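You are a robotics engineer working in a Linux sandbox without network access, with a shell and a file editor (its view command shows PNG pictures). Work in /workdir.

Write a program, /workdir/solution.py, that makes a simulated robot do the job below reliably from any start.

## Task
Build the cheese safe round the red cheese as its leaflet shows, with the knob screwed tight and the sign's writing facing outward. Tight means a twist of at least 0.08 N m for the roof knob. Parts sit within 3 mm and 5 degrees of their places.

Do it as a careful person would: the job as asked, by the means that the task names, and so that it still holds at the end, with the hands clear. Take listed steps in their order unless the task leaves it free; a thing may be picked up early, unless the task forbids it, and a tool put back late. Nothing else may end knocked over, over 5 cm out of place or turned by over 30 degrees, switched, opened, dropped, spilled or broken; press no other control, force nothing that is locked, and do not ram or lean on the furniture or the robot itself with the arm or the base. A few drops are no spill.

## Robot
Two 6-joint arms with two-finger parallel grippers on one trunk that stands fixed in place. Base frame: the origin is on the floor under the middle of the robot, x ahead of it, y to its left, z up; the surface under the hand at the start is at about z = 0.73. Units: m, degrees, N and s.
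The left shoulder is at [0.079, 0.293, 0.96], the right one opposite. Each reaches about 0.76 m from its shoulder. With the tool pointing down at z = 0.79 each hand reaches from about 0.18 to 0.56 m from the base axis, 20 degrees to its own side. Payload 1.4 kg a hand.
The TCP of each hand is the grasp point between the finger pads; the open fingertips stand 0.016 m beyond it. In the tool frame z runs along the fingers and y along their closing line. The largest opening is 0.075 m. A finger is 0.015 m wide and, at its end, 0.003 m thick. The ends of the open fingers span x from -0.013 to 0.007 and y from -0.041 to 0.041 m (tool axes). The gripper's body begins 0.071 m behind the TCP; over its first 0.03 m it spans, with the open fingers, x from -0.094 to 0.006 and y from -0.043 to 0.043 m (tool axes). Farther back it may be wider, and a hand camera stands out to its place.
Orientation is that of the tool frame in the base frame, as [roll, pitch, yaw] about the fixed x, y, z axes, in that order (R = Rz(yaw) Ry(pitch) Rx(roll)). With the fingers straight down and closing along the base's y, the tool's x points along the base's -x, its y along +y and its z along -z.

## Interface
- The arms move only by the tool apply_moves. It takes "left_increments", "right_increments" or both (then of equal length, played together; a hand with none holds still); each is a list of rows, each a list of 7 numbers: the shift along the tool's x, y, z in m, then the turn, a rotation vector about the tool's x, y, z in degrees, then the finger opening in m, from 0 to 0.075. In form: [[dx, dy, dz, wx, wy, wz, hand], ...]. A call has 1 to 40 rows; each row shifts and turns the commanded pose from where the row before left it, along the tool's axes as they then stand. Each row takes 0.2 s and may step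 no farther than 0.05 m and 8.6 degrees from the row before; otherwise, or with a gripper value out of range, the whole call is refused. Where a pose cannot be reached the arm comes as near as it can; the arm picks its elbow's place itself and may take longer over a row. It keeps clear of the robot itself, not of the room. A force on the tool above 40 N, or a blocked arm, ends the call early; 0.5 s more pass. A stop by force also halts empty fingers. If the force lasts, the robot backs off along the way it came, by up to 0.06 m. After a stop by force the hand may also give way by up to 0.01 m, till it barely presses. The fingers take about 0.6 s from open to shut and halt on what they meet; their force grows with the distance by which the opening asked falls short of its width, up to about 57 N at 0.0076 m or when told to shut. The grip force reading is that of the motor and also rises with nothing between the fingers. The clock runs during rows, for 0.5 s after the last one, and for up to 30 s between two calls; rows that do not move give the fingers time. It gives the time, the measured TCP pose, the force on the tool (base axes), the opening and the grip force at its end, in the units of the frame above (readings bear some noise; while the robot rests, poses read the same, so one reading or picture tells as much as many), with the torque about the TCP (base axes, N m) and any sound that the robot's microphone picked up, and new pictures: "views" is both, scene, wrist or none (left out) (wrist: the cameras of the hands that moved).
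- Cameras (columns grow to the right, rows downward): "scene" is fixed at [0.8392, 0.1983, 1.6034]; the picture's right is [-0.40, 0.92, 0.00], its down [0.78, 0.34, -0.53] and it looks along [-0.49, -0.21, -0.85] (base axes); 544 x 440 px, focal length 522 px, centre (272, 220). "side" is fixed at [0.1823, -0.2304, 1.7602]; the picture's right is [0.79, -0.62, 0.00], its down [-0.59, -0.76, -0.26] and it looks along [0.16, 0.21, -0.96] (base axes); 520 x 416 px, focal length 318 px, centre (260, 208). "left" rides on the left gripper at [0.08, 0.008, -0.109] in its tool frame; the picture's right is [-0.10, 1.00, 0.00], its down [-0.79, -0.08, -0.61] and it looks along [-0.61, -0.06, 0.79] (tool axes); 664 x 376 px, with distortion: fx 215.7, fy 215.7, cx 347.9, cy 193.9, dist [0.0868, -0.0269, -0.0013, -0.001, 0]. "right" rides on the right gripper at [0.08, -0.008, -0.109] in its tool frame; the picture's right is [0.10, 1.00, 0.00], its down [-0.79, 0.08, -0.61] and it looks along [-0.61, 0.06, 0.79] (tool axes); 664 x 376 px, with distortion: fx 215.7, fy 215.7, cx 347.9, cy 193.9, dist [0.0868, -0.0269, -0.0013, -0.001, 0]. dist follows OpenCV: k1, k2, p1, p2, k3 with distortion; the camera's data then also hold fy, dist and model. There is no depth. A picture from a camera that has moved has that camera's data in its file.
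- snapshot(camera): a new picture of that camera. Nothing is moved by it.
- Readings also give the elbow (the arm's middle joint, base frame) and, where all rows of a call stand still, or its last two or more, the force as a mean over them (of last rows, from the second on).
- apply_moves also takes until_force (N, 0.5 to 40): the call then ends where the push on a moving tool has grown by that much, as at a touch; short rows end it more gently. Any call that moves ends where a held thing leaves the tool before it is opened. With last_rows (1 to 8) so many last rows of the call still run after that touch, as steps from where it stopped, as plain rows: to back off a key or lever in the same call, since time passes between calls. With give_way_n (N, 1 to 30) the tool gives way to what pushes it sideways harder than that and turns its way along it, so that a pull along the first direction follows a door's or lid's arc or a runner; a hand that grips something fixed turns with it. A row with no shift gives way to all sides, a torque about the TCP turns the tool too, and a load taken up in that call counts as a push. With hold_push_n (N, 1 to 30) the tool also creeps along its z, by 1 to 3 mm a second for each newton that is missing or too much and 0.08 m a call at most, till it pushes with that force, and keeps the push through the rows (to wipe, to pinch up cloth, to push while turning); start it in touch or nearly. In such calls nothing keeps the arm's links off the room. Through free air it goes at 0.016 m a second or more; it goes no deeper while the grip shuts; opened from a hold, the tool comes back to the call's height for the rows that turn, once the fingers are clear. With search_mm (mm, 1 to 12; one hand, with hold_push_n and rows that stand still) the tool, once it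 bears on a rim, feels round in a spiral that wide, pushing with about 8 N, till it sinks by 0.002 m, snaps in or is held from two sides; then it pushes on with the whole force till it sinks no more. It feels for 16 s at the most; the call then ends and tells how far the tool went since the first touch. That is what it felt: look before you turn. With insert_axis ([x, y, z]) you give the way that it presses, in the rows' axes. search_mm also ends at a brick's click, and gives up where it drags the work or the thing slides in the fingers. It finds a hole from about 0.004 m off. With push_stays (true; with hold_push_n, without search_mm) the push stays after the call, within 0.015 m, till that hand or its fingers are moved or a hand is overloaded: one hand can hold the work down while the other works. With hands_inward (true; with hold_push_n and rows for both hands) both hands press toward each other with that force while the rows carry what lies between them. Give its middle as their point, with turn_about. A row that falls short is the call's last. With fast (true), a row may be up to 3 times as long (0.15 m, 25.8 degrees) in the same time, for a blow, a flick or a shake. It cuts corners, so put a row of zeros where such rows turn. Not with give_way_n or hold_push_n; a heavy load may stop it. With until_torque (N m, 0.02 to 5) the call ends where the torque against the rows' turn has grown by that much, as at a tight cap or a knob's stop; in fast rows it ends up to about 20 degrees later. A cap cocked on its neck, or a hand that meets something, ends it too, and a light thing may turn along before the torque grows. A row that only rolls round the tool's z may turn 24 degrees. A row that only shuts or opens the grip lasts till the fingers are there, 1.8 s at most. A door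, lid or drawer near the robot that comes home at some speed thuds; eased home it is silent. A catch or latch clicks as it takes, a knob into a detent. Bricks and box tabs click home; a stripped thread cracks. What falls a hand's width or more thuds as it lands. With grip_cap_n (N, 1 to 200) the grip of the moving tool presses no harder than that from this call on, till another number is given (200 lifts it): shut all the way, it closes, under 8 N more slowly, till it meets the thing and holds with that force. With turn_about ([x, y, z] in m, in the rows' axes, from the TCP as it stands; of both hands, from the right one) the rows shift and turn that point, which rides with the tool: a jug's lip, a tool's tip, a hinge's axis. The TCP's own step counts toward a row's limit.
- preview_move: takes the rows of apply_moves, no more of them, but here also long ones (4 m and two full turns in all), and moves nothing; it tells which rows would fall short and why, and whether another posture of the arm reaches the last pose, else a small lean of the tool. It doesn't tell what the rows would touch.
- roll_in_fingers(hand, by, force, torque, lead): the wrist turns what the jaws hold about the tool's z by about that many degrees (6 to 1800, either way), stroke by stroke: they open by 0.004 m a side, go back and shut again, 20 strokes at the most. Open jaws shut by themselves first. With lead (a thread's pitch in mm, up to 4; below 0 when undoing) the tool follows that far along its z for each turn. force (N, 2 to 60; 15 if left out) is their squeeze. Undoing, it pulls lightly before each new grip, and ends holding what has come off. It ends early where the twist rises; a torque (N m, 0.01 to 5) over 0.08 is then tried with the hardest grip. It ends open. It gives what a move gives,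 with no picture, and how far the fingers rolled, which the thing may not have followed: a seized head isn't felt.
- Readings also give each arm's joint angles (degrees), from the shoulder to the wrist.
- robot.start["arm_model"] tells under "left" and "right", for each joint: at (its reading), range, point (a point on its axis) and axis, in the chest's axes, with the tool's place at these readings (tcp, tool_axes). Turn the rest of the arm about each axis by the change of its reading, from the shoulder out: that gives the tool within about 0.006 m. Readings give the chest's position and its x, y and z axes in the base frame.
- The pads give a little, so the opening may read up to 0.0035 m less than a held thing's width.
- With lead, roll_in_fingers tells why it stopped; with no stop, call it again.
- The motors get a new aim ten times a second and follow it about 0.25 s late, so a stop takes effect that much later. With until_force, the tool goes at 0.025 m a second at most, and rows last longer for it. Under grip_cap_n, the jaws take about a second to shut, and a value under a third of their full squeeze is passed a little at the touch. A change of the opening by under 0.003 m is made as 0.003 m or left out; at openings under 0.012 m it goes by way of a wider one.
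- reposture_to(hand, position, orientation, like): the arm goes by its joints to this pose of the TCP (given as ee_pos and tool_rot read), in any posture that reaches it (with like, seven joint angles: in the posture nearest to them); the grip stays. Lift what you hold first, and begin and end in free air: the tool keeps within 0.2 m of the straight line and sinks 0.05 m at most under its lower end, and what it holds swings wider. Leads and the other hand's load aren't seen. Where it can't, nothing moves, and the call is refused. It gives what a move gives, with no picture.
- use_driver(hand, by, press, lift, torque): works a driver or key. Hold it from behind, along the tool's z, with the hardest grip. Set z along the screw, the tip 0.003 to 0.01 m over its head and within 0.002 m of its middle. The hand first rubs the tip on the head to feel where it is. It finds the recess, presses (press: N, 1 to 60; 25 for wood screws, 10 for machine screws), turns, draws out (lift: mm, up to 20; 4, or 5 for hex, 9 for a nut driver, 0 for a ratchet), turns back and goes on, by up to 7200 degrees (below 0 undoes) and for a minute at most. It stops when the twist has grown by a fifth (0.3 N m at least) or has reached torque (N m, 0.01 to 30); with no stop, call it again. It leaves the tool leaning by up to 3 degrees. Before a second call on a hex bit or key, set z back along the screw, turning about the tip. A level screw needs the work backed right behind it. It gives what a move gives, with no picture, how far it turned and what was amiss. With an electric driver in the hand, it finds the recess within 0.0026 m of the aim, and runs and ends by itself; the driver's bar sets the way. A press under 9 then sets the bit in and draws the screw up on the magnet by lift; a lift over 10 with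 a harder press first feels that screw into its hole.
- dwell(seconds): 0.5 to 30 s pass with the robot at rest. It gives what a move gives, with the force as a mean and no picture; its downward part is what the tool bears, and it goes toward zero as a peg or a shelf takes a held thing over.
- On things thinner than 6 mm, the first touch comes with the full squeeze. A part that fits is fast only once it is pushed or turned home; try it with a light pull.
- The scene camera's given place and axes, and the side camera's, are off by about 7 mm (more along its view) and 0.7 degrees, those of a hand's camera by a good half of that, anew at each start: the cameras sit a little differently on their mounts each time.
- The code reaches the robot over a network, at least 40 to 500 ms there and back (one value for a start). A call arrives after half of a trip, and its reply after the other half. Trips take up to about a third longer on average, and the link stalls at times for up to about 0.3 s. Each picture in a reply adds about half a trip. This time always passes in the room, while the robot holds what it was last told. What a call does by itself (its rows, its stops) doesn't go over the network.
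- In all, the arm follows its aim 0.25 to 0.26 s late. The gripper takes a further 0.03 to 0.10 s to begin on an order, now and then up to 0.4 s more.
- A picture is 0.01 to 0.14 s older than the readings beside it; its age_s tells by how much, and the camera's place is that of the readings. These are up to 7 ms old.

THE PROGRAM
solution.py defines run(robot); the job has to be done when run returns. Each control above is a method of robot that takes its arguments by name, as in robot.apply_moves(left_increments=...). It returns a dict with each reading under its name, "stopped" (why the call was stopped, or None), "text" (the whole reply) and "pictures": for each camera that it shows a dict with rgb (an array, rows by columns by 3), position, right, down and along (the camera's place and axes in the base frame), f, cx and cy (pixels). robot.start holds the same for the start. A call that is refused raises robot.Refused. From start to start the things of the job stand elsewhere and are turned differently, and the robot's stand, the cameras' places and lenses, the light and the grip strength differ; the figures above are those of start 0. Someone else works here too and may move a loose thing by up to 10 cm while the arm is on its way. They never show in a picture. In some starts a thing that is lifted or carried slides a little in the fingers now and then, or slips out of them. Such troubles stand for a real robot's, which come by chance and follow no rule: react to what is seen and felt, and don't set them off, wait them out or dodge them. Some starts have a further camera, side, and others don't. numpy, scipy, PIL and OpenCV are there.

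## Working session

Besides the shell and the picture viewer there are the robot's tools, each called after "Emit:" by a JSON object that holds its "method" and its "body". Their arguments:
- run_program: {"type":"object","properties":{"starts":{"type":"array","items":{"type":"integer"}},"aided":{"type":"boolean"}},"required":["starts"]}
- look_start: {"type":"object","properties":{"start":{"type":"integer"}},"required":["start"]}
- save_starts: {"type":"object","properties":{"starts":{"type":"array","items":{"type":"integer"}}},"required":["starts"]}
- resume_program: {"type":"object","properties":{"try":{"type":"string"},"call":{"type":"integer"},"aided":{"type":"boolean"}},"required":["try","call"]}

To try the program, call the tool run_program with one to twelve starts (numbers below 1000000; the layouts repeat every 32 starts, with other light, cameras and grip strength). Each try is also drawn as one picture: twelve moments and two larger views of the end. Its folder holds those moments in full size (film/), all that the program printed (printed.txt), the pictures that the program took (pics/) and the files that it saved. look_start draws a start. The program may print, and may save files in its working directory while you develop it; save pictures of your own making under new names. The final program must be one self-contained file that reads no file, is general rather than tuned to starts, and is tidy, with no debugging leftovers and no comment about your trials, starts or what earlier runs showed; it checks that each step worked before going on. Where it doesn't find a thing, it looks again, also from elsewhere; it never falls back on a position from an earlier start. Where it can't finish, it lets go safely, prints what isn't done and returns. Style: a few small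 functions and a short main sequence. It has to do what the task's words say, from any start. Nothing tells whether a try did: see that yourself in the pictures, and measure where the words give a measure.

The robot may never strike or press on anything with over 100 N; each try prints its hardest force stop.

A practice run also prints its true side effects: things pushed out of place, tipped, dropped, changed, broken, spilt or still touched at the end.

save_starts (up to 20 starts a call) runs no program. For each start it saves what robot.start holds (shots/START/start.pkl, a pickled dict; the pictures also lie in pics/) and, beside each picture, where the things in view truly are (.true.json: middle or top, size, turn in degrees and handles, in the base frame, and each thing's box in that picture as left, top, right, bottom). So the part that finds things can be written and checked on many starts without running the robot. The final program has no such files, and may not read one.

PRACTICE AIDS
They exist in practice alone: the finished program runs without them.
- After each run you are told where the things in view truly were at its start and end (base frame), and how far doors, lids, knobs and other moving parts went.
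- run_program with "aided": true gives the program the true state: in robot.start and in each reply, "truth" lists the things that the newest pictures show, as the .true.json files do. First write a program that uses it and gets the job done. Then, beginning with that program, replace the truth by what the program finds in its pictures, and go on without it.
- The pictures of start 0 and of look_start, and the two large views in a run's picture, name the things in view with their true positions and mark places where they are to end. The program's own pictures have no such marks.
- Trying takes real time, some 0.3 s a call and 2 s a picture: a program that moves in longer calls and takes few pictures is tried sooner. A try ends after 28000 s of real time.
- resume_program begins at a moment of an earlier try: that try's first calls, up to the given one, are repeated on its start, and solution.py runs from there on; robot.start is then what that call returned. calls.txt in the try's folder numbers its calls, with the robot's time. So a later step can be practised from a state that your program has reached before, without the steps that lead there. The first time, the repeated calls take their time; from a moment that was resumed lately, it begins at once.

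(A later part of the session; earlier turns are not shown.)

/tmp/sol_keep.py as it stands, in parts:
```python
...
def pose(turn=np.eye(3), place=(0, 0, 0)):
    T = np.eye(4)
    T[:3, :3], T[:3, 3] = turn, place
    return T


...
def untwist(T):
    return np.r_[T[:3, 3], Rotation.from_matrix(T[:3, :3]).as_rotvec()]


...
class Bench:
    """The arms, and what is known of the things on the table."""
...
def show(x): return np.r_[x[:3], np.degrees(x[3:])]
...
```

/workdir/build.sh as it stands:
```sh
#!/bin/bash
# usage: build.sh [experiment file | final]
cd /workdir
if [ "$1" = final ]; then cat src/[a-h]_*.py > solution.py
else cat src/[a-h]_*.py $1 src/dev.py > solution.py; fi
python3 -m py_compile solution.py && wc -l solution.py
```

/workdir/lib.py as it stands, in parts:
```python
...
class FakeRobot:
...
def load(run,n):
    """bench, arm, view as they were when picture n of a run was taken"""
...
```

```bash
cd /workdir; cat src/g_steps.py src/dev.py
```

```text
# ---------------------------------------------------------------- the steps

STIFF = .18


def survey(bench):
    """Finds the board with both cameras, then the loose parts."""
    for arm in bench.arms:
        for x, y, z in ((-140, 170, 230), (-170, 120, 280), (-90, 200, 260), (-180, 220, 200)):
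            arm.move(aim((x, 30 + y * arm.sign, z), -15 * arm.sign, 15))
            if bench.find_board(arm):
                break
        else:
            raise Failed('the board is not found')
    for part in (bench.cheese, bench.dish, bench.knob):
        locate(bench, part)


def fit_dish(bench):
    grips = [at(yaw=yaw) @ aim((0, 36 * side, 11), 0, lean) @ at(z=-16) for lean in range(5, 41, 10) for side in (-1, 1) for yaw in ROUND]
    install(bench, bench.dish, bench.arms[::-1], grips, 4, [at(z=BASE_TOP, yaw=yaw) for yaw in ROUND], 5)


def fit_cheese(bench):
    """Aims between the middles of the ring and of the dish, which has some play in it."""
    x, y = apply(inv(bench.base.pose), bench.dish.pose[:3, 3])[:2].clip(-2, 2) / 2
    grips = [aim((0, 0, 32), heading, lean) @ at(z=-6) for lean in range(-10, 41, 10) for heading in ROUND]
    install(bench, bench.cheese, bench.arms[::-1], grips, 55, [at(x, y, BASE_TOP + 4, yaw) for yaw in ROUND])


def drag(bench):
    """The shift of the base that lets the left arm reach all round it, and leaves room for the hand at its front."""
    arm, way = bench.left, unit(np.array([-.64, .77, 0]))
    probe = arm.within_reach(aim((-60, 100, 100), -20, 30))
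    origin = arm.chain(arm.joints_for(probe))[0][:3, 3] - probe[:3, 3] - arm.pivots[0]
    far, most = origin + apply(bench.base.pose, [PITCH, -PITCH, 0]), 90 if origin[0] > 450 else 45
    most -= bench.base.pose[:3, 3] @ way
    return next((s for s in np.arange(0, most, 5) if norm((far + s * way)[:2]) < 550 or far[0] + s * way[0] < 450), max(most, 0)) * way


def knob_grips():
    return [aim((0, 0, 21.5), heading, lean) @ at(z=-9) for lean in range(-40, 61, 10) for heading in ROUND]


def park_knob(bench):
    """Stands the knob upright where both arms reach it."""
    knob = bench.knob
    seats = [at(x, y, BOARD_TOP, yaw) for x in (-130, -170) for y in (-120, -160) for yaw in ROUND]
    install(bench, knob, bench.nearest(knob), knob_grips(), 31, seats, host=bench.board)


def make_room(bench):
    x, y = apply(inv(at(*drag(bench)) @ bench.base.pose), bench.knob.pose[:3, 3])[:2]
    if tilt(bench.knob.pose) > 20 or max(-x - 20, abs(y)) < 125:
        park_knob(bench)


def draw_base(bench):
    """Draws the base toward the left arm by a fingertip in a socket."""
    arm, base, shift = bench.left, bench.base, drag(bench)
    log('drag', shift)
    if norm(shift) < 15:
        return
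    stand_by(bench, bench.right)
    arm.opening, way = 0, unit(shift)
    hooks = [aim((-PITCH, PITCH, BASE_TOP - 6), heading, lean) @ at(z=-16) for lean in range(5, 40, 5) for heading in (-45, -20)]
    hook = base.pose @ best_grip(bench, [arm], base, hooks, [at(*shift) @ base.pose], 0, 25)[1]
    bench.travel(arm, raised(hook, 22))
    close_in(bench, arm, raised(hook, 18))
    arm.slide(hook, pace=4)
    pulls = [arm.pressing(T, 8 * way + 1.5 * DOWN, apply(T, [0, 0, 14])) for T in [hook] + line(hook, at(*shift) @ hook, 5)]
    arm.play(line(arm.command, pulls[0], 4) + pulls[1:])
    shift = apply(arm.tool(), [0, 0, 14]) - apply(hook, [0, 0, 14]) - 3 * way
    log('moved', shift)
    arm.play(line(arm.command, arm.pressing(at(*shift[:2]) @ hook), 8))
    arm.slide(raised(arm.aimed(), 30))
    for part in bench.safe:
        part.pose = at(*shift[:2]) @ part.pose
    bench.travel(arm, arm.within_reach(base.pose @ aim((0, 30, 150), -30, 15)))
    find_safe(bench)
    bench.refit(bench.look(arm), [bench.dish], flat(1.5, .1))
    log('dish at', (inv(base.pose) @ bench.dish.pose)[:2, 3], off(bench.dish))


def fit_post(bench, k):
    a, b = CORNERS[k]
    grips = [aim((0, 0, z), heading, lean) for z in (74, 82) for lean in range(10, 76, 5) for heading in (0, 90, 180, 270)]
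    install(bench, bench.posts[k], bench.arms, grips, 23, [at(PITCH * a, PITCH * b, BASE_TOP, np.degrees(np.arctan2(b, a)) + 135)], TENON)


def fit_screen(bench, k):
    seats = [at(yaw=(0, -90, 90, 180)[k]) @ at(PITCH, 0, BASE_TOP, yaw) for yaw in (0, 180)]
    grips = [aim((0, -s * shift, 88), 90 * s, lean) for shift in (0, 18, -18) for lean in range(10, 71, 5) for s in (-1, 1)]
    install(bench, bench.screens[k], bench.arms, grips, 6, seats, POST_LENGTH)


def fit_roof(bench):
    grips = [aim((0, 0, 20.5), heading, lean) @ at(z=-11) for lean in range(5, 51, 5) for heading in (20, 40, 0)]
    install(bench, bench.roof, bench.arms[::-1], grips, 3.5, [at(z=POST_TOP)], 6.5)


def fit_knob(bench):
    seats = [at(z=POST_TOP + 18, yaw=yaw) for yaw in ROUND]
    try:
        install(bench, bench.knob, bench.nearest(bench.knob), knob_grips(), 31, seats, 7, margin=6)
    except Awkward:
        park_knob(bench)
        install(bench, bench.knob, bench.nearest(bench.knob), knob_grips(), 31, seats, 7)


def sweep(bench, hub):
    """The arm, the lean and the widest run of headings, clockwise, at which a hand reaches this place."""
    best = None, 0, []
    for lean in range(15, 46, 5):
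        for arm in bench.arms:
            run = [h for h in range(126, -127, -7) if arm.ease(aim(hub, h, lean)) > 8]
            run = max(np.split(run, np.flatnonzero(np.diff(run) < -7) + 1), key=len)
            if len(run) > len(best[2]) + 1:
                best = arm, lean, run
    return best


def swing(arm, hub, heading, lean):
    """Swings the open hand round the knob to this heading."""
    now = heading_of(arm.tool())
    arm.play([arm.pressing(aim(hub, h, lean)) for h in np.linspace(now, heading, int(abs(heading - now) / 7.5) + 2)[1:]])


def stroke(bench, arm, hub, run, lean, look):
    """Grips the knob and turns it through this run of headings. Tells whether a rising twist ended the turn."""
    start = aim(hub, run[0], lean)
    swing(arm, hub, run[0], lean)
    arm.steady()
    if look:
        bench.look(arm)
    if norm(gap(arm.tool(), start)[:3]) > 2:
        arm.correct(start)
    arm.fingers(0, grip_cap_n=25)
    if abs(arm.width - 31) > 3:
        raise Failed('the fingers missed the knob')
    for headings in np.array_split(run, len(run) // 6 or 1):
        arm.play([arm.pressing(aim(hub, h, lean), 2 * DOWN, hub) for h in headings])
        stiff = arm.reply[arm.side + '_moment'][2] > STIFF
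        log('twist', arm.reply[arm.side + '_moment'][2], arm.width)
        if stiff:
            break
    arm.play(line(arm.command, arm.pressing(aim(hub, headings[-1], lean)), 8))
    arm.fingers(52)
    return stiff


def knob_height(bench, arm):
    """How far the knob's foot is above the roof's underside, by the cameras of both hands."""
    arm.steady()
    for view in (bench.look(arm), bench.look(bench.other(arm))):
        bench.refit(view, bench.safe, flat(1, 1))
        bench.refit(view, [bench.knob], spread([.1, .1, 1.5], .1))
    log('stroke knob', (inv(bench.roof.pose) @ bench.knob.pose)[:3, 3], off(bench.knob), show(gap(at(), bench.base.pose)))
    return (inv(bench.roof.pose) @ bench.knob.pose)[2, 3]


def screw_knob(bench):
    """Turns the knob, stroke by stroke, till it is down on the roof and the twist has risen twice running."""
    height, tight = knob_height(bench, bench.left), False
    hub = apply(bench.roof.pose, [0, 0, 23 + height])
    arm, lean, run = sweep(bench, hub)
    log('grip sweep', arm.side, lean, run[0], run[-1])
    bench.knob.landmark, arm.opening = False, 52
    stand_by(bench, bench.other(arm))
    over = aim(hub, run[len(run) // 2], lean)
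    bench.travel(arm, arm.within_reach(raised(over, 35)))
    close_in(bench, arm, over)
    for k in range(OPT.get('strokes', 30)):
        stiff = stroke(bench, arm, apply(bench.roof.pose, [0, 0, 23 + height]), run, lean, k % 4 == 0)
        if stiff or k % 4 == 3:
            height = knob_height(bench, arm)
        tight = stiff and height < 14 and stroke(bench, arm, apply(bench.roof.pose, [0, 0, 23 + height]), run[:5], lean, False)
        if tight:
            break
    swing(arm, hub, run[len(run) // 2], lean)
    let_go(arm)
    if not tight:
        raise Failed('the knob does not come tight')


def fit_sign(bench):
    """Holds the sign by its edges, so that its writing keeps facing the robot; if need be it first moves to a free rack."""
    sign, seats = bench.sign, [at(-89, 0, 18)]
    edges = [aim((0, 0, 37), 0, lean) @ at(z=-8) for lean in range(45, 66, 5)]
    try:
        install(bench, sign, bench.arms, edges, 51, seats, 16, margin=6)
    except Awkward:
        faces = [aim((0, 0, 38), heading, lean) for lean in range(5, 71, 5) for heading in (-90, 90)]
        install(bench, sign, bench.arms, faces, 4, [at(-32, 252, 13)], 17, bench.board)
        sign.sunk = 17
        install(bench, sign, bench.arms, edges, 51, seats, 16)


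def clear_hands(bench):
    for arm in bench.arms:
        with suppress(Failed):
            arm.opening = 75
            bench.travel(arm, arm.within_reach(aim((-140, 30 + 230 * arm.sign, 240), -15 * arm.sign, 15)))

# ======== development harness ========
import time as _time, pickle as _pickle, os as _os
np.set_printoptions(precision=2, suppress=True, linewidth=200)
_LOG = open('dev.log', 'w'); _N = [0]; _T0 = _time.time(); _CALL = [0]; TRUTH = {}
def log(*a):
    print('[%d]' % _CALL[0], *a, file=_LOG); _LOG.flush()
def show(x): return np.r_[x[:3], np.degrees(x[3:])]
_fit_init = Fit.__init__
def _weights(view, shapes, others):
    E = Edges(view, shapes, others, 3)
    return E.pixels.astype(np.float32), nearest_edges(*E.scan(4), np.zeros(len(E.points)), 1)[1].astype(np.float32)
def _fit(self, views, tracked, others, frame, doubt, *a, **k):
    _fit_init(self, views, tracked, others, frame, doubt, *a, **k)
    import sys
    view = views[0]
    who = sys._getframe(1).f_code.co_name
    fr = sys._getframe(1)
    if who == '<listcomp>': fr = sys._getframe(2); who = fr.f_code.co_name
    p = fr.f_locals.get('part') or (fr.f_locals.get('parts') or [None])[0]; who += ':' + p.name if p is not None else ''
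    if who.startswith('follow'): _FOL.append('%.2f/%d' % (self.match, self.count))
    if who.startswith(('follow', 'search')) or len(fr.f_locals.get('shifts', ())) > 1: return
    log('   fit', getattr(view, 'n', -1), who, 'm %.2f n %d s %.1f' % (self.match, self.count, self.surprise), show(self.twist))
    if hasattr(view, 'n') and DRAW:
        try:
            view.marks.append((who, *_weights(view, [(s, self.move @ T) for s, T in tracked], others)))
            _pickle.dump(view.marks, open('m%03d.pkl' % view.n, 'wb'))
        except Exception as e: pass
Fit.__init__ = _fit
_FOL = []
DRAW = True; _TR = []
_picture = Bench.picture
def _pic(self, arm):
    view = _picture(self, arm); _N[0] += 1; view.n = _N[0]; view.marks = []
    if DRAW:
        cv2.imwrite('p%03d.png' % view.n, view.rgb[..., ::-1].astype(np.uint8))
        _pickle.dump(dict(lens=dict(f=view.f, dist=view.lens, cx=view.centre[0] + .4, cy=view.centre[1] + .4), side=arm.side, camera=view.camera, parts=[(p.name, p.pose, p.landmark, p.grip) for p in self.parts], hands=[(a.width, a.tool()) for a in self.arms], errors=arm.errors, doubt=arm.doubt, q=arm.q), open('s%03d.pkl' % view.n, 'wb'))
    log('picture', view.n, arm.side); _TR.append((view.n, [(t['name'], np.array(t['centre']) * 1000 - TRUTH.get('o', 0), t.get('yaw'), t.get('tilt')) for t in TRUTH.get('now', []) if 'centre' in t]))
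    return view
Bench.picture = _pic
class _Robot:
    def __init__(s, r): s._r = r; s.start = r.start; s.Refused = r.Refused; s.note(r.start)
    def note(s, r):
        if 'truth' in r:
            TRUTH['now'] = r['truth']
            for t in r['truth']:
                if t['name'] in ('roof knob', 'cheese dish', 'waxed cheese truckle'): TRUTH[t['name']] = t
            for t in r['truth']:
                if 'board' in t['name'] and 'o' not in TRUTH: TRUTH['o'] = np.array(t['centre']) * [1000, 1000, 0] + [45, -12, 730]
    def __getattr__(s, name):
        f = getattr(s._r, name)
        def g(**k):
            r = f(**k); _CALL[0] += 1; s.note(r)
            if name != 'snapshot' and 'text' in r:
                extra = [l for l in r['text'].split('\n') if not l.startswith(('time_s', 'left_', 'right_', 'chest', 'left joints allow', 'right joints allow', 'pictures', 'truth'))]
                if extra or r.get('stopped'): log('   !!', name, r.get('stopped'), [e for e in extra if e != r.get('stopped')])
            return r
        return g
def truth(name):
    return [(np.round(np.array(t['centre']) * 1000 - TRUTH.get('o', 0)).tolist(), t['yaw'], t['tilt']) for t in TRUTH.get('now', []) + [TRUTH[k] for k in ('roof knob', 'cheese dish', 'waxed cheese truckle') if k in TRUTH] if {'cheese': 'truckle', 'roof': 'safe roof'}.get(name, name) in t['name']]
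_play = Arm.play
def _p(self, commands, **o):
    try: _play(self, commands, **o)
    except Stopped: log('   !! stopped at', self.tool()[:3, 3], 'F', self.force); raise
    log(self.side, len(commands), 'rows', o or '', 'tool', self.tool()[:3, 3], 'lag', (self.reading - self.command)[:3, 3], 'F', self.force, 'w %.1f' % self.width, 't', self.reply['time_s'])
    _REC.append((self.side, self.q, self.settle(self.chain, self.command, self.q), self.force, self.reply[self.side + '_moment'], _CALL[0], self.errors, self.width, self.reply[self.side + '_grip_force']))
_REC = []
Arm.play = _p
_follow = Bench.follow
def _fol(self, views, arm):
    part = arm.held; before = part.pose; _FOL.clear(); m = _follow(self, views, arm)
    log('   follow', views[0].n, part.name, 'm %.2f' % m, show(gap(before, part.pose)), off(part), *_FOL)
    for view in views: mark(self, view, part)
    return m
Bench.follow = _fol
def mark(self, view, part):
    if not DRAW: return
    try:
        view.marks.append((part.name, *_weights(view, [(part.solids, part.pose)], self.all_but(part)))); _pickle.dump(view.marks, open('m%03d.pkl' % view.n, 'wb'))
    except Exception: pass
def off(part):
    c = np.vstack([s.corners for s in part.solids]); c = apply(part.pose, (c.min(0) + c.max(0)) / 2)
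    t = truth(part.name)
    if not t: return ''
    t = min(t, key=lambda t: norm(t[0] - c))
    return 'true-believed %s yaw %s tilt %s' % ((t[0] - c).round(1), t[1], t[2])
def _run(robot):
    import sys, types
    m = types.ModuleType('<run_path>'); m.__dict__.update(globals()); sys.modules['<run_path>'] = m
    first, last = OPT.get('first'), OPT.get('last')
    if OPT.get('resume'):
        bench, o, _CALL[0] = _pickle.load(open(OPT['resume'], 'rb')); TRUTH['o'] = o; TRUTH['fixed'] = True
        bench.robot = robot
        for a in bench.arms: a.robot = robot; a.in_step = getattr(a, 'in_step', True)
        for p, f in zip(bench.parts, Bench(_Start(OPT['resume'])).parts): p.__dict__.update({k: v for k, v in f.__dict__.items() if k not in ('pose', 'landmark', 'grip', 'width', 'source') or k not in p.__dict__})
    else: bench = Bench(robot)
    for name, step, *details in OPT.get('steps') or STEPS:
        if first and name != first: continue
        first = None
        log('=====', name, 'call', _CALL[0], 'real %.0f' % (_time.time() - _T0))
        bench.robot = bench.left.robot = bench.right.robot = None
        _pickle.dump((bench, TRUTH.get('o'), _CALL[0]), open('ck_%s.pkl' % name.replace(' ', '_'), 'wb'))
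        bench.robot = bench.left.robot = bench.right.robot = robot
        if name == last: break
        if not attempt(bench, step, *details): log('Failed', name); break
    if not last: log('===== clear'); clear_hands(bench)
def run(robot):
    try: _run(_Robot(robot))
    except Exception:
        import traceback; log(traceback.format_exc()); print(traceback.format_exc()[-600:])
    _pickle.dump(_REC, open('rec.pkl', 'wb')); _pickle.dump(_TR, open('truth.pkl', 'wb'))
    log('===== end real %.0f s cpu %.0f' % (_time.time() - _T0, _time.process_time()))

class _Start:
    def __init__(s, _): s.start = _pickle.load(open('/workdir/shots/0/start.pkl', 'rb'))
```

```bash
cd /workdir; cat t40.py; echo ------; cat t38.py; echo ------; cat plan.py; echo ------; cat t33.py; echo -----; cat ed.py dr.sh sm.sh hl.sh ck.py
```

```text
from lib import *
import json,sys,re
A=[]
for d in sorted(glob.glob('runs/02[6-9]*')):
    k=int(d.split('start')[1])%32
    tr=[t for f in glob.glob('shots/%d/pics/*.true.json'%k) for t in json.load(open(f))['things'] if 'board' in t['name']][0]
    o=np.array(tr['centre'])*[1000,1000,0]+[45,-12,730]
    for step in ('post_1','sign'):
        try:
            import ck; b=pickle.load(open(d+'/ck_%s.pkl'%step,'rb'))[0]
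        except Exception as e: continue
        A.append((d[5:],step,o,b))
def probe(a,x,y,z,lean,rel):
    T=aim((x,y*a.sign,z),-25*a.sign,lean)
    return a.settle(a.chain,T,np.radians([25,35,80,45,90,0]))
res=[]
for step in ('post_1','sign'):
  S=[r for r in A if r[1]==step]
  E=np.array([[a.chain(a.zero)[0][:3,3]-a.true_chain(a.zero)[0][:3,3]-o for a in b.arms] for _,_,o,b in S]); print(step,'home',E.mean((0,1)),E.std((0,1)),E.mean(1).std(0),abs(E.mean(1)).max(0))
  out=[]
  for x in (350,420,490):
    for y in (-50,0,50,120,200):
      for z in (780,860):
        for lean in (0,25):
          q=[probe(a,x,y,z,lean,0) for a in S[0][3].arms]
          if any(v is None for v in q): continue
          E=np.array([[a.chain(v)[0][:3,3]-a.true_chain(v)[0][:3,3]-o for a,v in zip(b.arms,q)] for _,_,o,b in S])
          out.append((np.sqrt((E[...,:2]**2).mean()),np.sqrt((E.mean(1)[:,:2]**2).mean()),x,y,z,lean,*E.mean((0,1)),*abs(E.mean(1)).max(0)))
  for r in sorted(out)[:5]: print(np.array(r))
------
from lib import *
import json,sys,re
b,arm,view=load('029_start80',31)
for a in range(2,60,6):
    p=arm.chain(np.radians([30,50,a,40,90,0]))[2]; print(a,norm(p[3]-p[1]).round(1),end='; ')
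print()
def wrist(arm,T,q):
    """distance of joint 4 from the shoulder if the tool were at T"""
    q=q.copy()
    lam=spread(1,300*57.3)
    for _ in range(12):   # extra freedom: a stretch of the arm
        A,J,p=arm.chain(q); r=unit(p[3]-p[1]); miss=gap(A,T)
        Jx=np.c_[J[:,[0,1,3,4,5]],np.r_[r,0,0,0]]; s=np.linalg.solve(Jx,miss); q[[0,1,3,4,5]]+=s[:5]
    return norm(p[3]-p[1])+s[5]
rows=[]
for d in sorted(glob.glob('runs/02[6-9]*')):
    k=int(d.split('start')[1])%32
    tr=[t for f in glob.glob('shots/%d/pics/*.true.json'%k) for t in json.load(open(f))['things'] if 'board' in t['name']][0]
    o=np.array(tr['centre'])*[1000,1000,0]+[45,-12,730]
    b=Bench(FakeRobot(pickle.load(open('shots/%d/start.pkl'%k,'rb')))); fits={}
    for l in open(d+'/dev.log'):
        m=re.search(r'fit (\d+) look m ([\d.]+) n (\d+) s ([\d.]+) \[(.*)\]',l)
        if m and (int(m[1]) not in fits or float(m[2])>fits[int(m[1])][0]+.08): fits[int(m[1])]=float(m[2]),np.array(m[5].split(),float)
    for n,(m,tw) in fits.items():
        if n<12: continue
        s=pickle.load(open(d+'/s%03d.pkl'%n,'rb')); arm=b.left if s['side']=='left' else b.right
        arm.errors,arm.q=s['errors'],s['q']
        if arm.q[2]>np.radians(62): continue
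        T=at(*o)@arm.tool(); R=arm.chain(arm.q)[0]; p=arm.chain(arm.q)[2]
        seen=at(*o)@s['camera']@inv(twist(np.r_[tw[:3],np.radians(tw[3:])]))@inv(s['camera'])@arm.tool()
        rows.append((d[5:],n,s['side'][0],m,np.degrees(arm.q[2]),norm(p[3]-p[1]),wrist(arm,T,arm.q),wrist(arm,pose(T[:3,:3],R[:3,3]),arm.q),wrist(arm,seen,arm.q)-wrist(arm,T,arm.q)))
pickle.dump(rows,open('/tmp/rows.pkl','wb'))
rows.sort(key=lambda r:-r[6])
for r in rows[:45]: print(*r[:3],np.array(r[3:]).round(1))
A=np.array([r[3:] for r in rows])
for lo in range(470,530,5):
    s=A[(A[:,3]>lo)&(A[:,3]<=lo+5)]
    if len(s): print(lo,len(s),s[:,0].mean().round(2),s[:,5].mean().round(1),s[:,5].std().round(1))
------
# plan-only test: plan.py layouts errsamples
import os,sys,json,time
from lib import *
import lib
G=lib.__dict__; OUT=[]
def log(*a):
    if a[0]=='grip': OUT.append((a[1][:2]+':'+(a[2][0]+'^'*int(a[3][2]==82)+a[4][5:]+'m'+a[6][6:] if len(a)>2 else 'X')) if 'sweep' not in a[0] else '')
    if a[0]=='grip sweep': OUT.append('sw:%s%d'%(a[1][0],a[3]-a[4]))
G['log']=log
ERR=pickle.load(open('errs.pkl','rb'))
def set_errors(b,o,i):
    row=ERR[i%len(ERR)]
    for a in b.arms:
        if i<len(ERR): T,e=row[a.side]; e=e.copy()
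        else:
            T,e=row[b.other(a).side]; M=np.diag([1,-1,1,1]); T=M@T@M; e=e.copy(); e[10:12]*=-1
        e[:6]=0; e[12:18]=0; a.errors=e; a.board=at(*o)@T
def truth_of(k):
    tr={}
    for f in glob.glob('shots/%d/pics/*.true.json'%k):
        for t in json.load(open(f))['things']: tr[t['name']]=t
    return tr,np.array(tr['green work board']['centre'])*[1000,1000,0]+[45,-12,730]
def install(bench,part,arms,grips,width,seats,depth=0,host=None,margin=2):
    host=host or bench.base
    plan=G['best_grip'](bench,arms,part,grips,[host.pose@s for s in seats],min(width+20,75),depth+23,margin)
    if plan is None: raise Awkward('x')
    part.pose=plan[2]
    if host is bench.base: bench.safe.append(part)
def draw(b):
    s=drag(b); OUT.append('D%d'%norm(s))
    if norm(s)>=15:
        for p in b.safe: p.pose=at(*s)@p.pose
def screw(b):
    arm,lean,run=sweep(b,apply(b.roof.pose,[0,0,38])); log('grip sweep',arm.side,lean,run[0],run[-1]); b.knob.pose=raised(b.knob.pose,-6)
if __name__=='__main__':
  G['install']=install
  for k in eval(sys.argv[1]):
    for i in eval(sys.argv[2]):
        b=Bench(FakeRobot(pickle.load(open('shots/%d/start.pkl'%k,'rb')))); tr,o=truth_of(k); set_errors(b,o,i); OUT.clear(); t0=time.time()
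        for p,n in((b.knob,'roof knob'),(b.dish,'cheese dish'),(b.cheese,'waxed cheese truckle')):
            t=tr[n]; c=np.array(t['centre'])*1000-o
            turn=at(yaw=180 if p.name=='knob' else -90 if c[0]>-200 else -135)@tipped(t['tilt']) if t['tilt'] else at()
            p.pose=at(*c)@turn@at(*-p.middle)
        for name,step,*d in STEPS[1:]:
            try: {'screwing':screw,'drawing the base near':draw}.get(name,step)(b,*d)
            except Failed as e: OUT.append('FAILED '+name)
        print(k,i,*OUT,'%.0fs'%(time.time()-t0),flush=True)
------
from lib import *
import lib,re
lib.log=lambda *a:None
S=[]
for d in sorted(glob.glob('runs/02[6-9]*')):
    L=open(d+'/dev.log').read().split('\n')
    try: TR=dict(pickle.load(open(d+'/truth.pkl','rb')))
    except Exception: continue
    for i,l in enumerate(L):
        if 'settled cheese' in l and 'refit:cheese' in L[i-1]:
            n=int(L[i-1].split()[2]); t={x[0]:x for x in TR[n]}
            if 'waxed cheese truckle' not in t or 'cheese safe base' not in t: continue
            b,arm,view=load(d[5:],n); b.safe=[b.base,b.dish]
            b.look(arm,view); b.refit(view,b.safe,flat(1,.5))
            rel=t['waxed cheese truckle'][1]-t['cheese safe base'][1]-b.base.pose[:3,:3]@[10.5,0,0]
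            S.append((d[5:],n,b,view,rel[:2]))
print(len(S))
def cheese(rt=23,zt=42,zs=36.5,r=28): return [drum(r, r, 6, zs, WAX, edges='outline'), drum(23, r, 0, 6, WAX, edges='none'),drum(r, rt, zs, zt, WAX, edges='top')]
def test(name,solids,sz,tl=1.5):
    E=[]
    for run,n,b,view,rel in S:
        b.cheese.solids=solids; b.cheese.pose=b.base.pose@at(z=38)
        fit=b.refit(view,[b.cheese],spread([1.5,1.5,sz],tl),0)
        m=apply(b.cheese.pose,[0,0,21])-b.base.pose[:3,3]
        e=m[:2]-rel; w=unit((b.cheese.pose[:3,3]-view.camera[:3,3])[:2])
        E.append((e@w,e[1]*w[0]-e[0]*w[1],m[2]-59,fit.match))
    E=np.array(E); print(name,'mean',E.mean(0),'sd',E.std(0)[:3],'max',norm(E[:,:2],axis=1).max().round(1)); return E
if __name__=='__main__':
  test('now',cheese(),.3); test('free',cheese(),3); test('notilt',cheese(),.3,.1)
  for k in (dict(zt=41),dict(rt=22),dict(rt=21),dict(rt=24),dict(zs=35),dict(zs=35,zt=41),dict(r=27.5),dict(r=27.5,zs=35.5,rt=22)):
    test(str(k),cheese(**k),.3,.1)
-----
def sub(p,a,b,cnt=1):
    p=p if '.' in p else __import__('glob').glob('/workdir/src/'+p+'_*.py')[0]
    s=open(p).read(); assert s.count(a)>=1,(p,a); open(p,'w').write(s.replace(a,b) if cnt==0 else s.replace(a,b,cnt))
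def between(p,a,b,new):
    p=p if '.' in p else __import__('glob').glob('/workdir/src/'+p+'_*.py')[0]
    s=open(p).read(); i=s.index(a); j=s.index(b,i) if b else len(s); open(p,'w').write(s[:i]+new+s[j:])
#!/bin/bash
export OMP_NUM_THREADS=1
python3 /workdir/dry.py "$@" 2>&1 | cut -c1-200 | sed 's/[0-9]\{8,\}//; s/grip \(.\)[a-z]* \(.\)[a-z]* \[[^m]*merit /\1\2/; s/grip sweep//' | tr '\n' ' ' | sed 's/start/\nstart/g; s/  */ /g'; echo
#!/bin/bash
# sm.sh run : one line per step
d=$(ls -d /workdir/runs/$1 /workdir/runs/$1* 2>/dev/null | head -1)
python3 - $d <<'P'
import sys,re
out='';hops=0
def r(s): return re.sub(r' +',' ',re.sub(r'(\.\d)\d+',r'\1',s)).replace('true-believed','tb').replace('[ ','[')
for l in open(sys.argv[1]+'/dev.log'):
    m=re.match(r'\[(\d+)\] (.*)',l)
    if not m: continue
    c,t=m[1],m[2].strip()
    if t.startswith('hop '): hops+=1; continue
    if hops and t.startswith(('pressed','settled','trouble','=====')): out+=' h%d'%hops; hops=0
    if t.startswith('rim '): out+=' R'+t[4:]; continue
    if t.startswith('tried '): out+=' '+'%.0f'%float(t.split()[1]); continue
    if t.startswith('twist '): out+=' %.0f'%(100*float(t.split()[1])); continue
    if t.startswith('====='): out+='\n%s@%s'%(t[6:].split(' call')[0],c)
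    elif t.startswith('pressed'): out+=' p%s'%r(t).split('[')[1].split()[2]
    elif t.startswith('settled'):
        v=r(t); g=v.split('[')[1].split(']')[0].split(); out+=' s%s(%s)'%(v.split()[2],' '.join(g[:3]))+(' tb'+v.split('tb ')[1].split(' yaw')[0]+'t'+v.split()[-1] if 'tb ' in v else '')
    elif t.startswith('trouble'): out+=' !!@%s %s;'%(c,t[8:60])
    elif t.startswith('stroke stop'): out+=' STOP'+r(t)[11:45]
    elif t.startswith('stroke knob'): out+=' k'+r(t).split('[')[1].split(']')[0].split()[2]
    elif t.startswith('stroke'): out+=' '+r(t).split('[')[2].split(']')[0].split()[-1].replace('0.','.')
    elif t.startswith('travel') and 'spare 0.0' not in t: out+=' T'+t.split()[3]
    elif t.startswith('follow') and abs(float(r(t).split('[')[1].split()[2]))>2.5: out+=' F%s:%s'%(t.split()[1],r(t).split('[')[1].split()[2])
print(out[1:])
P
#!/bin/bash
# hl.sh run [extra pattern] : highlights
d=$(ls -d /workdir/runs/$1 /workdir/runs/$1* 2>/dev/null | head -1)
grep -h "=====\|hop\|pressed\|settled\|!!\|moved\|base \[\|seated\|\] grip \|Failed\|Error\|search \|trouble${2:+\\|$2}" $d/dev.log | sed 's/ sd \[[^]]*\]//; s/  */ /g; s/\(\.[0-9]\)[0-9]*/\1/g; s/true-believed/tb/; s/np.float64//; s/array//' | cut -c1-${W:-130}
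from lib import *
import lib,sys,types
G=lib.__dict__
G['log']=lambda *a:print('  ',*a); G['off']=lambda p:''; G['truth']=lambda n:''; G['OPT']={}
m=types.ModuleType('<run_path>'); m.__dict__.update(G); sys.modules['<run_path>']=m
def ck(run,step):
    d=sorted(glob.glob('/workdir/runs/'+run+'*'),key=len)[0]
    return pickle.load(open(d+'/ck_%s.pkl'%step.replace(' ','_'),'rb'))[0]
```

```bash
cd /workdir; cat dry.py; echo ------; cat dry_patch.py; echo -----; cat res.sh; cat ce.py; cat lib.py
```

```text
# dry run: ideal robot, no pictures.  dry.py start [start ...]
import os,sys,json,time,traceback
from lib import *
import lib
G=lib.__dict__
V=[False]
def log(*a):
    if V[0] or str(a[0]).startswith(('grip','drag','park')) and a[0]!='gripped' or a[0]=='travel' and a[2]!='spare 0.0': print('  ',*a)
G['log']=log; G['truth']=lambda n:''
class Fake:
    Refused=RuntimeError
    def __init__(s,k):
        s.start=pickle.load(open('shots/%d/start.pkl'%k,'rb')); s.state=dict(s.start); s.t=0; s.pics=0; s.shut={}
    def apply_moves(s,**o):
        for arm in s.b.arms:
            rows=o.get(arm.side+'_increments')
            if not rows: continue
            assert len(rows)<=40
            for r in rows:
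                assert norm(r[:3])<=.05 and norm(r[3:6])<=8.6 and 0<=r[6]<=.075,r
            s.t+=.2*len(rows)+.8
            T=arm.command; q=arm.q; A=T
            for r in rows[::-1]: A=A@inv(twist(np.r_[np.array(r[:3])*1000,np.radians(r[3:6])]))
            for r in rows:
                A=A@twist(np.r_[np.array(r[:3])*1000,np.radians(r[3:6])]); q=arm.settle(arm.chain,A,q) if q is not None else None
            if q is None: q=arm.joints_for(inv(arm.board@twist(arm.errors[:6]))@T,-10)
            d=arm.side+'_'
            w=rows[-1][6]
            if w==0:
                f=sys._getframe()
                while f and 'width' not in f.f_locals: f=f.f_back
                w=s.state[d+'grip_width'] if arm.held else f.f_locals['width']/1000 if f else .031 if o.get('grip_cap_n')==25 else 0
            s.state.update({d+'moment':[0,0,0],d+'ee_pos':T[:3,3]/1000,d+'tool_rot':Rotation.from_matrix(T[:3,:3]).as_euler('xyz',degrees=True),d+'joint angles':np.degrees(np.insert(q,2,0)),d+'grip_width':w})
        return dict(s.state,stopped=None,text='')
class F: match=1; count=999; twist=np.zeros(6); move=np.eye(4); doubt=np.eye(6)*1e-4
class Vw: located=True
def look(b,arm,view=None):
    b.robot.pics+=1; v=Vw(); v.camera=arm.camera(); return v
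Bench.look=look; Bench.refit=lambda *a,**k:F(); Bench.follow=lambda *a:1; Bench.find_board=lambda *a:True
if 'dry_patch' in sys.modules or glob.glob('dry_patch.py'): exec(open('dry_patch.py').read())
for k in sys.argv[1:]:
    if k=='-v': V[0]=True; continue
    k=int(k); r=Fake(k); b=r.b=Bench(r)
    tr={}
    for f in glob.glob('shots/%d/pics/*.true.json'%k):
        d=json.load(open(f))
        for t in d['things']: tr[t['name']]=t
    o=np.array(tr['green work board']['centre'])*[1000,1000,0]+[45,-12,730]
    for a in b.arms: a.board=at(*o+eval(os.environ.get('OFF','[0,0,0]')))
    if os.environ.get('ERR'):
        import plan; G['log']=log; plan.set_errors(b,o,int(os.environ['ERR']))
    for p in b.parts: p.weight=0
    r.truth={n:(np.array(t['centre'])*1000-o,t) for n,t in tr.items()}
    print('start',k,o); t0=time.time()
    for name,step,*d in STEPS+[('clear',clear_hands)]:
        if V[0]: print('==',name)
        try: step(b,*d)
        except Failed as e:
            if 'come tight' in str(e): continue
            print('   FAILED',name,e); V[0] and traceback.print_exc(); break
    print('   sim %.0f s, %d pictures, cpu %.0f s'%(r.t,r.pics,time.time()-t0))
------
_pr=Arm.pressing
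Arm.pressing=lambda s,goal,force=(0,0,0),point=(0,0,0): _pr(s,goal,np.array(force)*[0,0,.2],point)
def search(bench,view,part,hints):
    if hints and getattr(part,'was',None) is not None: part.pose=hints[0]; return True
    c,t=bench.robot.truth[{'knob':'roof knob','dish':'cheese dish','cheese':'waxed cheese truckle'}[part.name]]
    turn=at()
    if t['tilt']: turn=at(yaw=180 if part.name=='knob' else -90 if c[0]>-200 else -135)@tipped(t['tilt'])
    part.pose=getattr(part,'was',None)
    if part.pose is None: part.pose = at(*c)@turn@at(*-part.middle)
    return True
Bench.search=search
_lg=G['let_go']
def lg(arm):
    p=arm.held
    if p: p.pose=raised(p.pose,4.5 if p.name in('knob',) else 0); p.was=p.pose
    _lg(arm)
G['let_go']=lg
G['off']=lambda p:''; G['OPT']=dict(strokes=1)
Bench.watch=lambda b,a:(look(b,a),look(b,a))
_sk=G['sink']
def sk(arm,mouth,above,below):
    _sk(arm,mouth,above,below if above<20 else 10); d=max(below-16,0) if above<20 else 0
    arm.play([holding(arm,raised(mouth,-d))]); return d
G['sink']=sk
_bg=G['best_grip']
def bg(bench,arms,part,grips,seats,opening,rise,margin=2):
    r=_bg(bench,arms,part,grips,seats,opening,rise,margin)
    if r is None and V[0]:
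        for arm in arms:
          for g in grips:
            T=part.pose@g; o=[(round(arm.ease(T)),round(arm.ease(raised(T,r_))),round(bench.room(arm,T,opening,[part]))) for T,r_ in [(T,40),(seats[0]@g,rise)]]
            if min(o[0][:2])>0 or o[0][2]>2 and o[0][0]>0: print('DBG',arm.side,round(heading_of(T)),round(180-tilt(T)),o)
    return r
G['best_grip']=bg
import os
if os.environ.get('FAST'):
    _in=G['install']
    def inst(bench,part,arms,grips,width,seats,depth=0,host=None,margin=2):
        if part.name in os.environ['FAST'].split(','): part.pose=bench.base.pose@seats[0]; part.landmark=True; bench.safe.append(part)
        else: _in(bench,part,arms,grips,width,seats,depth,host,margin)
    G['install']=inst
if os.environ.get('WHY'):
    _tr=Bench.travel
    def tr(b,arm,goal):
        end=arm.joints_for(goal,0); ends=[b.rooms(arm,q) for q in (arm.settle(arm.chain,arm.command,arm.q),end+arm.bend(end))]
        ways=list(b.ways(arm,arm.aimed(),goal)); sp=[]
        for w in ways:
            sp.append(b.spare(arm,arm.route(w,32),ends,-14))
            if sp[-1]>=0: break
        if max(sp)<-4:
            print('WHY',arm.side,arm.aimed()[:3,3].round(),round(heading_of(arm.aimed())),round(180-tilt(arm.aimed())),goal[:3,3].round(),round(heading_of(goal)),round(180-tilt(goal)),[e[1].round() for e in ends],np.round(sp))
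            for w in (ways[int(np.argmax(sp))] if max(sp)>-14 else ways[5],):
                q=arm.q; o=[]
                for c in arm.route(w,32):
                    q=arm.settle(arm.chain,c,q); o.append('%s%s'%(arm.true_chain(q)[0][:3,3].round(),b.rooms(arm,q)[1].round()))
                print('WHY',*o)
        _tr(b,arm,goal)
    Bench.travel=tr
-----
#!/bin/bash
# res.sh run step [last step] : build for resuming; prints the call
d=$(ls -d /workdir/runs/$1 /workdir/runs/$1* 2>/dev/null | head -1); f=$d/ck_${2// /_}.pkl
echo -e "\nOPT = dict(resume='$f', first='$2', last='$3')" > /workdir/o.py
/workdir/build.sh o.py; grep "===== $2 call" $d/dev.log; basename $d
import sys,pickle,glob,numpy as np,re
np.set_printoptions(precision=1,suppress=True,linewidth=200)
for d in sorted(glob.glob('/workdir/runs/'+sys.argv[1]+'*')):
    try: T=pickle.load(open(d+'/truth.pkl','rb'))
    except Exception: continue
    marks={};cur=None
    for l in open(d+'/dev.log'):
        if '=====' in l: cur=l.split('===== ')[1].split(' call')[0].strip()
        m=re.search(r'\] picture (\d+)',l)
        if m: marks[int(m[1])]=cur
    out={}
    for n,ts in T:
        g=lambda k:next((t for t in ts if k in t[0]),None)
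        b,c,di=g('base'),g('truckle'),g('cheese dish')
        if b and c and di and np.hypot(*(c[1]-b[1])[:2])<20 and c[1][2]<62:
            a=np.radians(b[2]+90); ring=b[1][:2]+10.5*np.array([np.cos(a),np.sin(a)])
            out.setdefault(marks[n].split()[0],[]).append(np.r_[c[1][:2]-ring,di[1][:2]-ring])
    print(d[-11:],' '.join('%s%s'%(k[:4],np.mean(v[-3:],0)) for k,v in out.items() if k in('cheese','drawing','post','screen','roof','sign','screwing')))
import glob,pickle
exec(''.join(open(f).read() for f in sorted(glob.glob('/workdir/src/[a-h]_*.py'))))
np.set_printoptions(precision=2, suppress=True, linewidth=200)
def show(x): return np.r_[x[:3], np.degrees(x[3:])]
class FakeRobot:
    def __init__(s,st): s.start=st
def load(run,n):
    """bench, arm, view as they were when picture n of a run was taken"""
    import re
    run=sorted(glob.glob("/workdir/runs/"+run+"*"),key=len)[0]
    k=int(re.search(r'start(\d+)',run).group(1))
    st=pickle.load(open('/workdir/shots/%d/start.pkl'%(k%32),'rb')); s=pickle.load(open(run+'/s%03d.pkl'%n,'rb'))
    b=Bench(FakeRobot(st)); arm=b.left if s['side']=='left' else b.right
    for p,(name,T,l,g) in zip(b.parts,s['parts']): p.pose,p.landmark,p.grip=T,l,g
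    arm.errors,arm.doubt,arm.q=s['errors'],s['doubt'],s['q']
    for a,(w,T) in zip(b.arms,s['hands']):
        a.width=w
        if a is not arm: a.shape=lambda w=w,T=T:(hand_shape(round(w,1)),T)
    pic=dict(s.get('lens') or st['pictures'][arm.side]); pic['rgb']=cv2.imread(run+'/p%03d.png'%n)[...,::-1]
    return b,arm,View(pic,s['camera'])
```

```bash
cd /workdir; for r in 029_start80 029_start34 029_start37 029_start55; do echo $r; awk '/===== drawing/,/===== cheese/' runs/$r/dev.log | grep -v "fit \|picture" | head -14 | sed 's/  */ /g' | cut -c1-170; done; export OMP_NUM_THREADS=1; python3 t38.py | tail -14; python3 t38.py | head -1
```

```text
029_start80
[59] ===== drawing the base near call 59 real 114
[59] drag [-57.74 69.47 0. ]
[59] travel right spare 0.0 19 False
[60] right 19 rows tool [ -40.31 -225.22 157.59] lag [ 0.16 0.2 -2.46] F [2.7 0.6 0.8] w 24.9 t 108.2
[61] right 3 rows tool [ -40.89 -225.7 156.71] lag [-0.44 -0.3 -3.36] F [ 1. 0.6 -0.3] w 0.0 t 109.6
[61] grip base left [-65. 65. 43.] lean 15 head -45 -45 merit 35
[61] travel left spare 0.0 13 False
[62] left 13 rows tool [-64.86 62.42 70.91] lag [ 0.24 -1.68 5.61] F [ 7. -6.7 0.1] w 0.0 t 113.6
[63] left 1 rows tool [-65.95 63.82 65.01] lag [-0.75 -0.34 3.6 ] F [ 1.2 -1.6 0.6] w 0.0 t 114.5
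[64] left 9 rows tool [-66.52 65.2 61.61] lag [-1.3 1.06 0.02] F [-10.2 9.2 -0.4] w 0.0 t 117.0
[66] left 9 rows tool [-64.11 62.68 61.55] lag [-0.05 -0.25 0.35] F [ 3.5 -2.6 -0.2] w 0.0 t 120.0
[67] left 6 rows tool [-66.13 63.58 52.86] lag [-0.89 -0.41 9.37] F [ 6.5 -6.4 4.1] w 0.0 t 121.9
[68] left 37 rows tool [-170.53 179.03 26.24] lag [ 1.44 -5.73 -0.5 ] F [ 5.4 -5.6 -1.7] w 0.0 t 130.0
[68] moved [-105.96 114.97 -17.69]
029_start34
[41] ===== drawing the base near call 41 real 82
[41] drag [-57.59 69.29 0. ]
[41] travel right spare 0.0 19 False
[42] right 19 rows tool [ -40.03 -224.38 156.99] lag [ 0.3 1.8 -2.29] F [-2.2 0.3 -1.2] w 24.2 t 65.9
[43] right 3 rows tool [ -40.13 -224.49 156.99] lag [ 0.2 1.7 -2.29] F [3.1 0.4 0.1] w 0.0 t 67.3
[43] grip base left [-63. 63. 44.] lean 5 head -45 -45 merit 36
[43] travel left spare 0.0 13 False
[44] left 13 rows tool [-61.33 64.01 70.04] lag [1.87 1.18 4.26] F [ 7.1 -5.4 0.1] w 0.0 t 71.1
[45] left 1 rows tool [-62.01 62.85 66.14] lag [1.23 0.12 4.3 ] F [ 1.1 -0.1 1. ] w 0.0 t 71.9
[46] left 9 rows tool [-63.66 61.88 62.53] lag [-0.42 -0.88 0.57] F [ 2.6 -1.1 0.8] w 0.0 t 74.3
[48] left 9 rows tool [-61.89 62.69 63.41] lag [ 0.85 -0.72 2.05] F [ 0.7 -0.6 0.6] w 0.0 t 77.0
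[49] left 6 rows tool [-62.39 62.08 49.08] lag [ 0.75 -0.5 5.15] F [0.7 0.5 0.5] w 0.0 t 78.8
[50] left 36 rows tool [-130.28 138.94 44.05] lag [ 40.36 -37.89 7.65] F [ 5.9 -7.3 2.1] w 0.0 t 86.7
[50] moved [-65.69 74.44 0.07]
029_start37
[69] ===== drawing the base near call 69 real 140
[69] drag [-57.57 69.26 0. ]
[69] travel right spare 0.0 8 False
[70] right 8 rows tool [ -40.55 -226.17 158.69] lag [-0.4 -0.57 -0.96] F [-3.5 0.6 0.4] w 52.1 t 127.8
[71] right 3 rows tool [ -40.05 -226.38 160.16] lag [ 0.1 -0.77 0.54] F [-0.2 0.5 -0.3] w 0.0 t 132.0
[71] grip base left [-63. 63. 44.] lean 5 head -45 -45 merit 36
[71] travel left spare 0.0 10 False
[72] left 10 rows tool [-62.89 60.94 70.31] lag [ 0.32 -2.1 4.54] F [ 0.2 -0.3 1.3] w 0.0 t 135.1
[73] left 1 rows tool [-62.28 61.26 64.78] lag [ 0.63 -1.84 2.97] F [ 4.2 -2.8 -0.2] w 0.0 t 136.1
[74] left 9 rows tool [-63.13 63.38 62.07] lag [-0.22 0.33 0.04] F [ 1.7 -0.9 0. ] w 0.0 t 138.7
[76] left 9 rows tool [-62.88 62.93 63.36] lag [-0.13 0.28 1.52] F [-2. 1.1 0.4] w 0.0 t 142.0
[77] left 6 rows tool [-61.42 62.14 48.86] lag [ 1.49 -0.85 5.1 ] F [ 3.6 -2.2 1.9] w 0.0 t 144.0
[78] left 36 rows tool [-130.23 138.89 44.21] lag [ 42.64 -34.39 7.63] F [ 6.1 -6.1 2.7] w 0.0 t 152.0
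[78] moved [-65.96 74.16 0.22]
029_start55
[40] ===== drawing the base near call 40 real 89
[40] drag [-28.73 34.57 0. ]
[40] travel right spare 0.0 16 False
[41] right 16 rows tool [ -40.81 -224.13 159.12] lag [-0.72 -0.08 -0.9 ] F [ 4.2 -0.4 0.3] w 25.0 t 85.8
[42] right 3 rows tool [ -40.8 -223.82 159.11] lag [-0.72 0.22 -0.9 ] F [ 1.6 -0.5 -0.2] w 0.0 t 87.6
[42] grip base left [-63. 63. 44.] lean 5 head -45 -45 merit 36
[42] travel left spare 0.0 14 False
[43] left 14 rows tool [-62.45 63.21 72.44] lag [0.32 0.49 6.31] F [ 5.6 -5.2 0.1] w 0.0 t 91.7
[44] left 1 rows tool [-62.53 62.66 66.63] lag [ 0.53 -0.33 4.79] F [-3.7 3.4 0.9] w 0.0 t 92.8
[45] left 9 rows tool [-61.55 61.67 64.89] lag [ 1.52 -1.31 3. ] F [ 4. -2.3 0.8] w 0.0 t 95.5
[47] left 9 rows tool [-62.38 62.76 62.24] lag [ 0.78 -0.16 0.35] F [ 1.6 -1.7 0.1] w 0.0 t 99.2
[48] left 6 rows tool [-64.45 62.83 44.15] lag [-1.4 -0.12 0.2 ] F [-3.2 3.6 1.3] w 0.0 t 101.4
[49] left 26 rows tool [-103.74 109.47 43.59] lag [ 35.17 -35.73 7.1 ] F [ 5.6 -7.2 3.6] w 0.0 t 107.6
[49] moved [-39.32 44.82 -0.39]
028_start48 82 l [  0.8  40.8 502.  516.  531.3  -2.2]
029_start55 86 l [  0.9  31.2 510.2 515.9 517.6   0.3]
470 50 0.79 0.0 0.5
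475 71 0.81 -0.0 0.6
480 102 0.79 0.1 0.8
485 126 0.8 0.1 0.8
490 146 0.8 0.0 0.8
495 139 0.82 0.1 0.8
500 120 0.83 0.0 0.8
505 105 0.81 -0.1 1.4
510 62 0.78 0.2 1.1
515 30 0.82 -1.1 1.3
520 21 0.56 -2.9 2.1
525 6 0.62 -3.5 4.7
2 513.6; 8 515.7; 14 516.3; 20 515.6; 26 513.4; 32 509.8; 38 504.8; 44 498.4; 50 490.7; 56 481.6; 
```

```bash
cd /workdir; export OMP_NUM_THREADS=1; cat > t41.py <<'E'
from ck import *
import json
for d in sorted(glob.glob('runs/02[6-9]*')):
    try: b=pickle.load(open(d+'/ck_post_1.pkl','rb'))[0]
    except Exception: continue
    k=int(d.split('start')[1])
    f='shots/%d/start.pkl'%k
    if not glob.glob(f): print(d,'no shot',[a.errors[a.SEAT][:3] for a in b.arms]); continue
    st=pickle.load(open(f,'rb')); n=Bench(FakeRobot(st))
    for a,a0 in zip(b.arms,n.arms):
        p=st['pictures'][a.side]; C=pose(np.c_[p['right'],p['down'],p['along']],np.array(p['position'])*1000)
        print(d,a.side,'given',show(untwist(inv(a0.mount)@inv(a0.reading)@C)),'seat',show(a.errors[a.SEAT]))
E
python3 t41.py; ls shots | tr '\n' ' '
```

```text
runs/026_start16 left given [-0.39 -0.07 -0.    0.08  0.03 -0.21] seat [-1.89  1.81 -7.27  0.23 -0.09 -0.26]
runs/026_start16 right given [ 0.17 -0.28  0.03  0.04  0.07 -0.06] seat [ 6.09 -3.24  5.18  0.03  0.34  0.15]
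runs/026_start21 left given [-0.45 -0.1  -0.07 -0.02 -0.01 -0.05] seat [ 0.77 -0.67 -1.85 -0.05  0.17  0.17]
runs/026_start21 right given [ 0.75  0.18  0.03 -0.06 -0.11  0.09] seat [ 0.33  1.47  5.07  0.11  0.04 -0.03]
runs/026_start24 left given [ 0.37 -0.12  0.1   0.07  0.01 -0.14] seat [-0.37  3.76 -0.01  0.05 -0.03  0.01]
runs/026_start24 right given [-0.06  0.24  0.14  0.04 -0.03 -0.03] seat [ 4.71 -4.28 -2.3   0.05 -0.06  0.19]
runs/026_start5 left given [ 0.08  0.36 -0.12 -0.01  0.03 -0.04] seat [-0.93  1.19 -0.13  0.07 -0.12 -0.14]
runs/026_start5 right given [-0.82 -0.27  0.47 -0.07  0.01  0.07] seat [-1.38  0.63  1.03 -0.24 -0.12 -0.09]
runs/027_start32 no shot [array([-3.82,  0.43, 11.19]), array([ 2.05,  0.67, -3.87])]
runs/027_start33 no shot [array([-0.37,  0.94,  1.86]), array([-1.49, -0.87, -2.97])]
runs/027_start36 no shot [array([ 2.63, -0.14,  0.61]), array([ 5.33,  2.9 , -0.2 ])]
runs/027_start42 no shot [array([ 1.75, -0.16, -3.26]), array([ 2.73, -2.09, -0.57])]
runs/027_start54 no shot [array([-0.96,  3.97,  5.43]), array([-2.25,  2.44,  7.26])]
runs/027_start58 no shot [array([ 1.13, -0.87, -4.95]), array([-0.26,  1.43,  0.08])]
runs/027_start60 no shot [array([-1.38,  0.45, -5.83]), array([-1.78, -2.15,  0.26])]
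runs/028_start35 no shot [array([ 2.69,  1.37, -3.44]), array([-3.35, -2.31, 12.67])]
runs/028_start39 no shot [array([-1.79,  2.84, -4.36]), array([0.68, 1.3 , 2.11])]
runs/028_start41 no shot [array([-0.8 ,  2.18, -3.56]), array([ 0.9 , -3.53, -9.13])]
runs/028_start42 no shot [array([ 2.17, -0.27, -3.2 ]), array([ 2.86, -1.77, -0.59])]
runs/028_start44 no shot [array([ 4.28,  2.32, -2.73]), array([-1.18, -0.26,  1.61])]
runs/028_start48 no shot [array([-0.73, -1.57,  4.53]), array([-1.9 , -0.48, -3.87])]
runs/028_start51 no shot [array([ 3.16,  1.47, -0.25]), array([0.78, 1.  , 0.87])]
runs/028_start63 no shot [array([-0.7 ,  1.52,  0.7 ]), array([ 4.47, -3.16, -9.44])]
runs/029_start34 no shot [array([-0.23,  1.63,  3.03]), array([-2.43,  0.69, -0.84])]
runs/029_start37 no shot [array([2.88, 2.49, 2.67]), array([ 0.76,  1.22, 10.79])]
runs/029_start45 no shot [array([-0.09,  1.21,  3.13]), array([-0.41, -0.39,  5.58])]
runs/029_start48 no shot [array([-0.88, -1.59,  4.57]), array([-1.81, -0.3 , -3.9 ])]
runs/029_start55 no shot [array([-2.19, -1.39,  4.52]), array([-1.2 , -0.97,  1.91])]
runs/029_start63 no shot [array([-1.05,  1.72,  0.55]), array([ 4.23, -3.23, -9.6 ])]
runs/029_start95 no shot [array([-2.41,  2.1 , -1.13]), array([5.29, 2.36, 7.9 ])]
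0 1 10 11 12 13 14 15 16 17 18 19 2 20 21 22 23 24 25 26 27 28 29 3 30 31 4 5 6 7 8 9 
```

Emit:
{"method": "save_starts", "body": {"starts": [32,35,37,41,54,63,95]}}

```text
shots/32: start.pkl, pics/000_scene.true.json, pics/000_right.true.json, pics/000_left.true.json, pics/000_side.true.json
shots/35: start.pkl, pics/000_scene.true.json, pics/000_right.true.json, pics/000_left.true.json, pics/000_side.true.json
shots/37: start.pkl, pics/000_scene.true.json, pics/000_right.true.json, pics/000_left.true.json, pics/000_side.true.json
shots/41: start.pkl, pics/000_scene.true.json, pics/000_right.true.json, pics/000_left.true.json, pics/000_side.true.json
shots/54: start.pkl, pics/000_scene.true.json, pics/000_right.true.json, pics/000_left.true.json, pics/000_side.true.json
shots/63: start.pkl, pics/000_scene.true.json, pics/000_right.true.json, pics/000_left.true.json, pics/000_side.true.json
shots/95: start.pkl, pics/000_scene.true.json, pics/000_right.true.json, pics/000_left.true.json, pics/000_side.true.json
```

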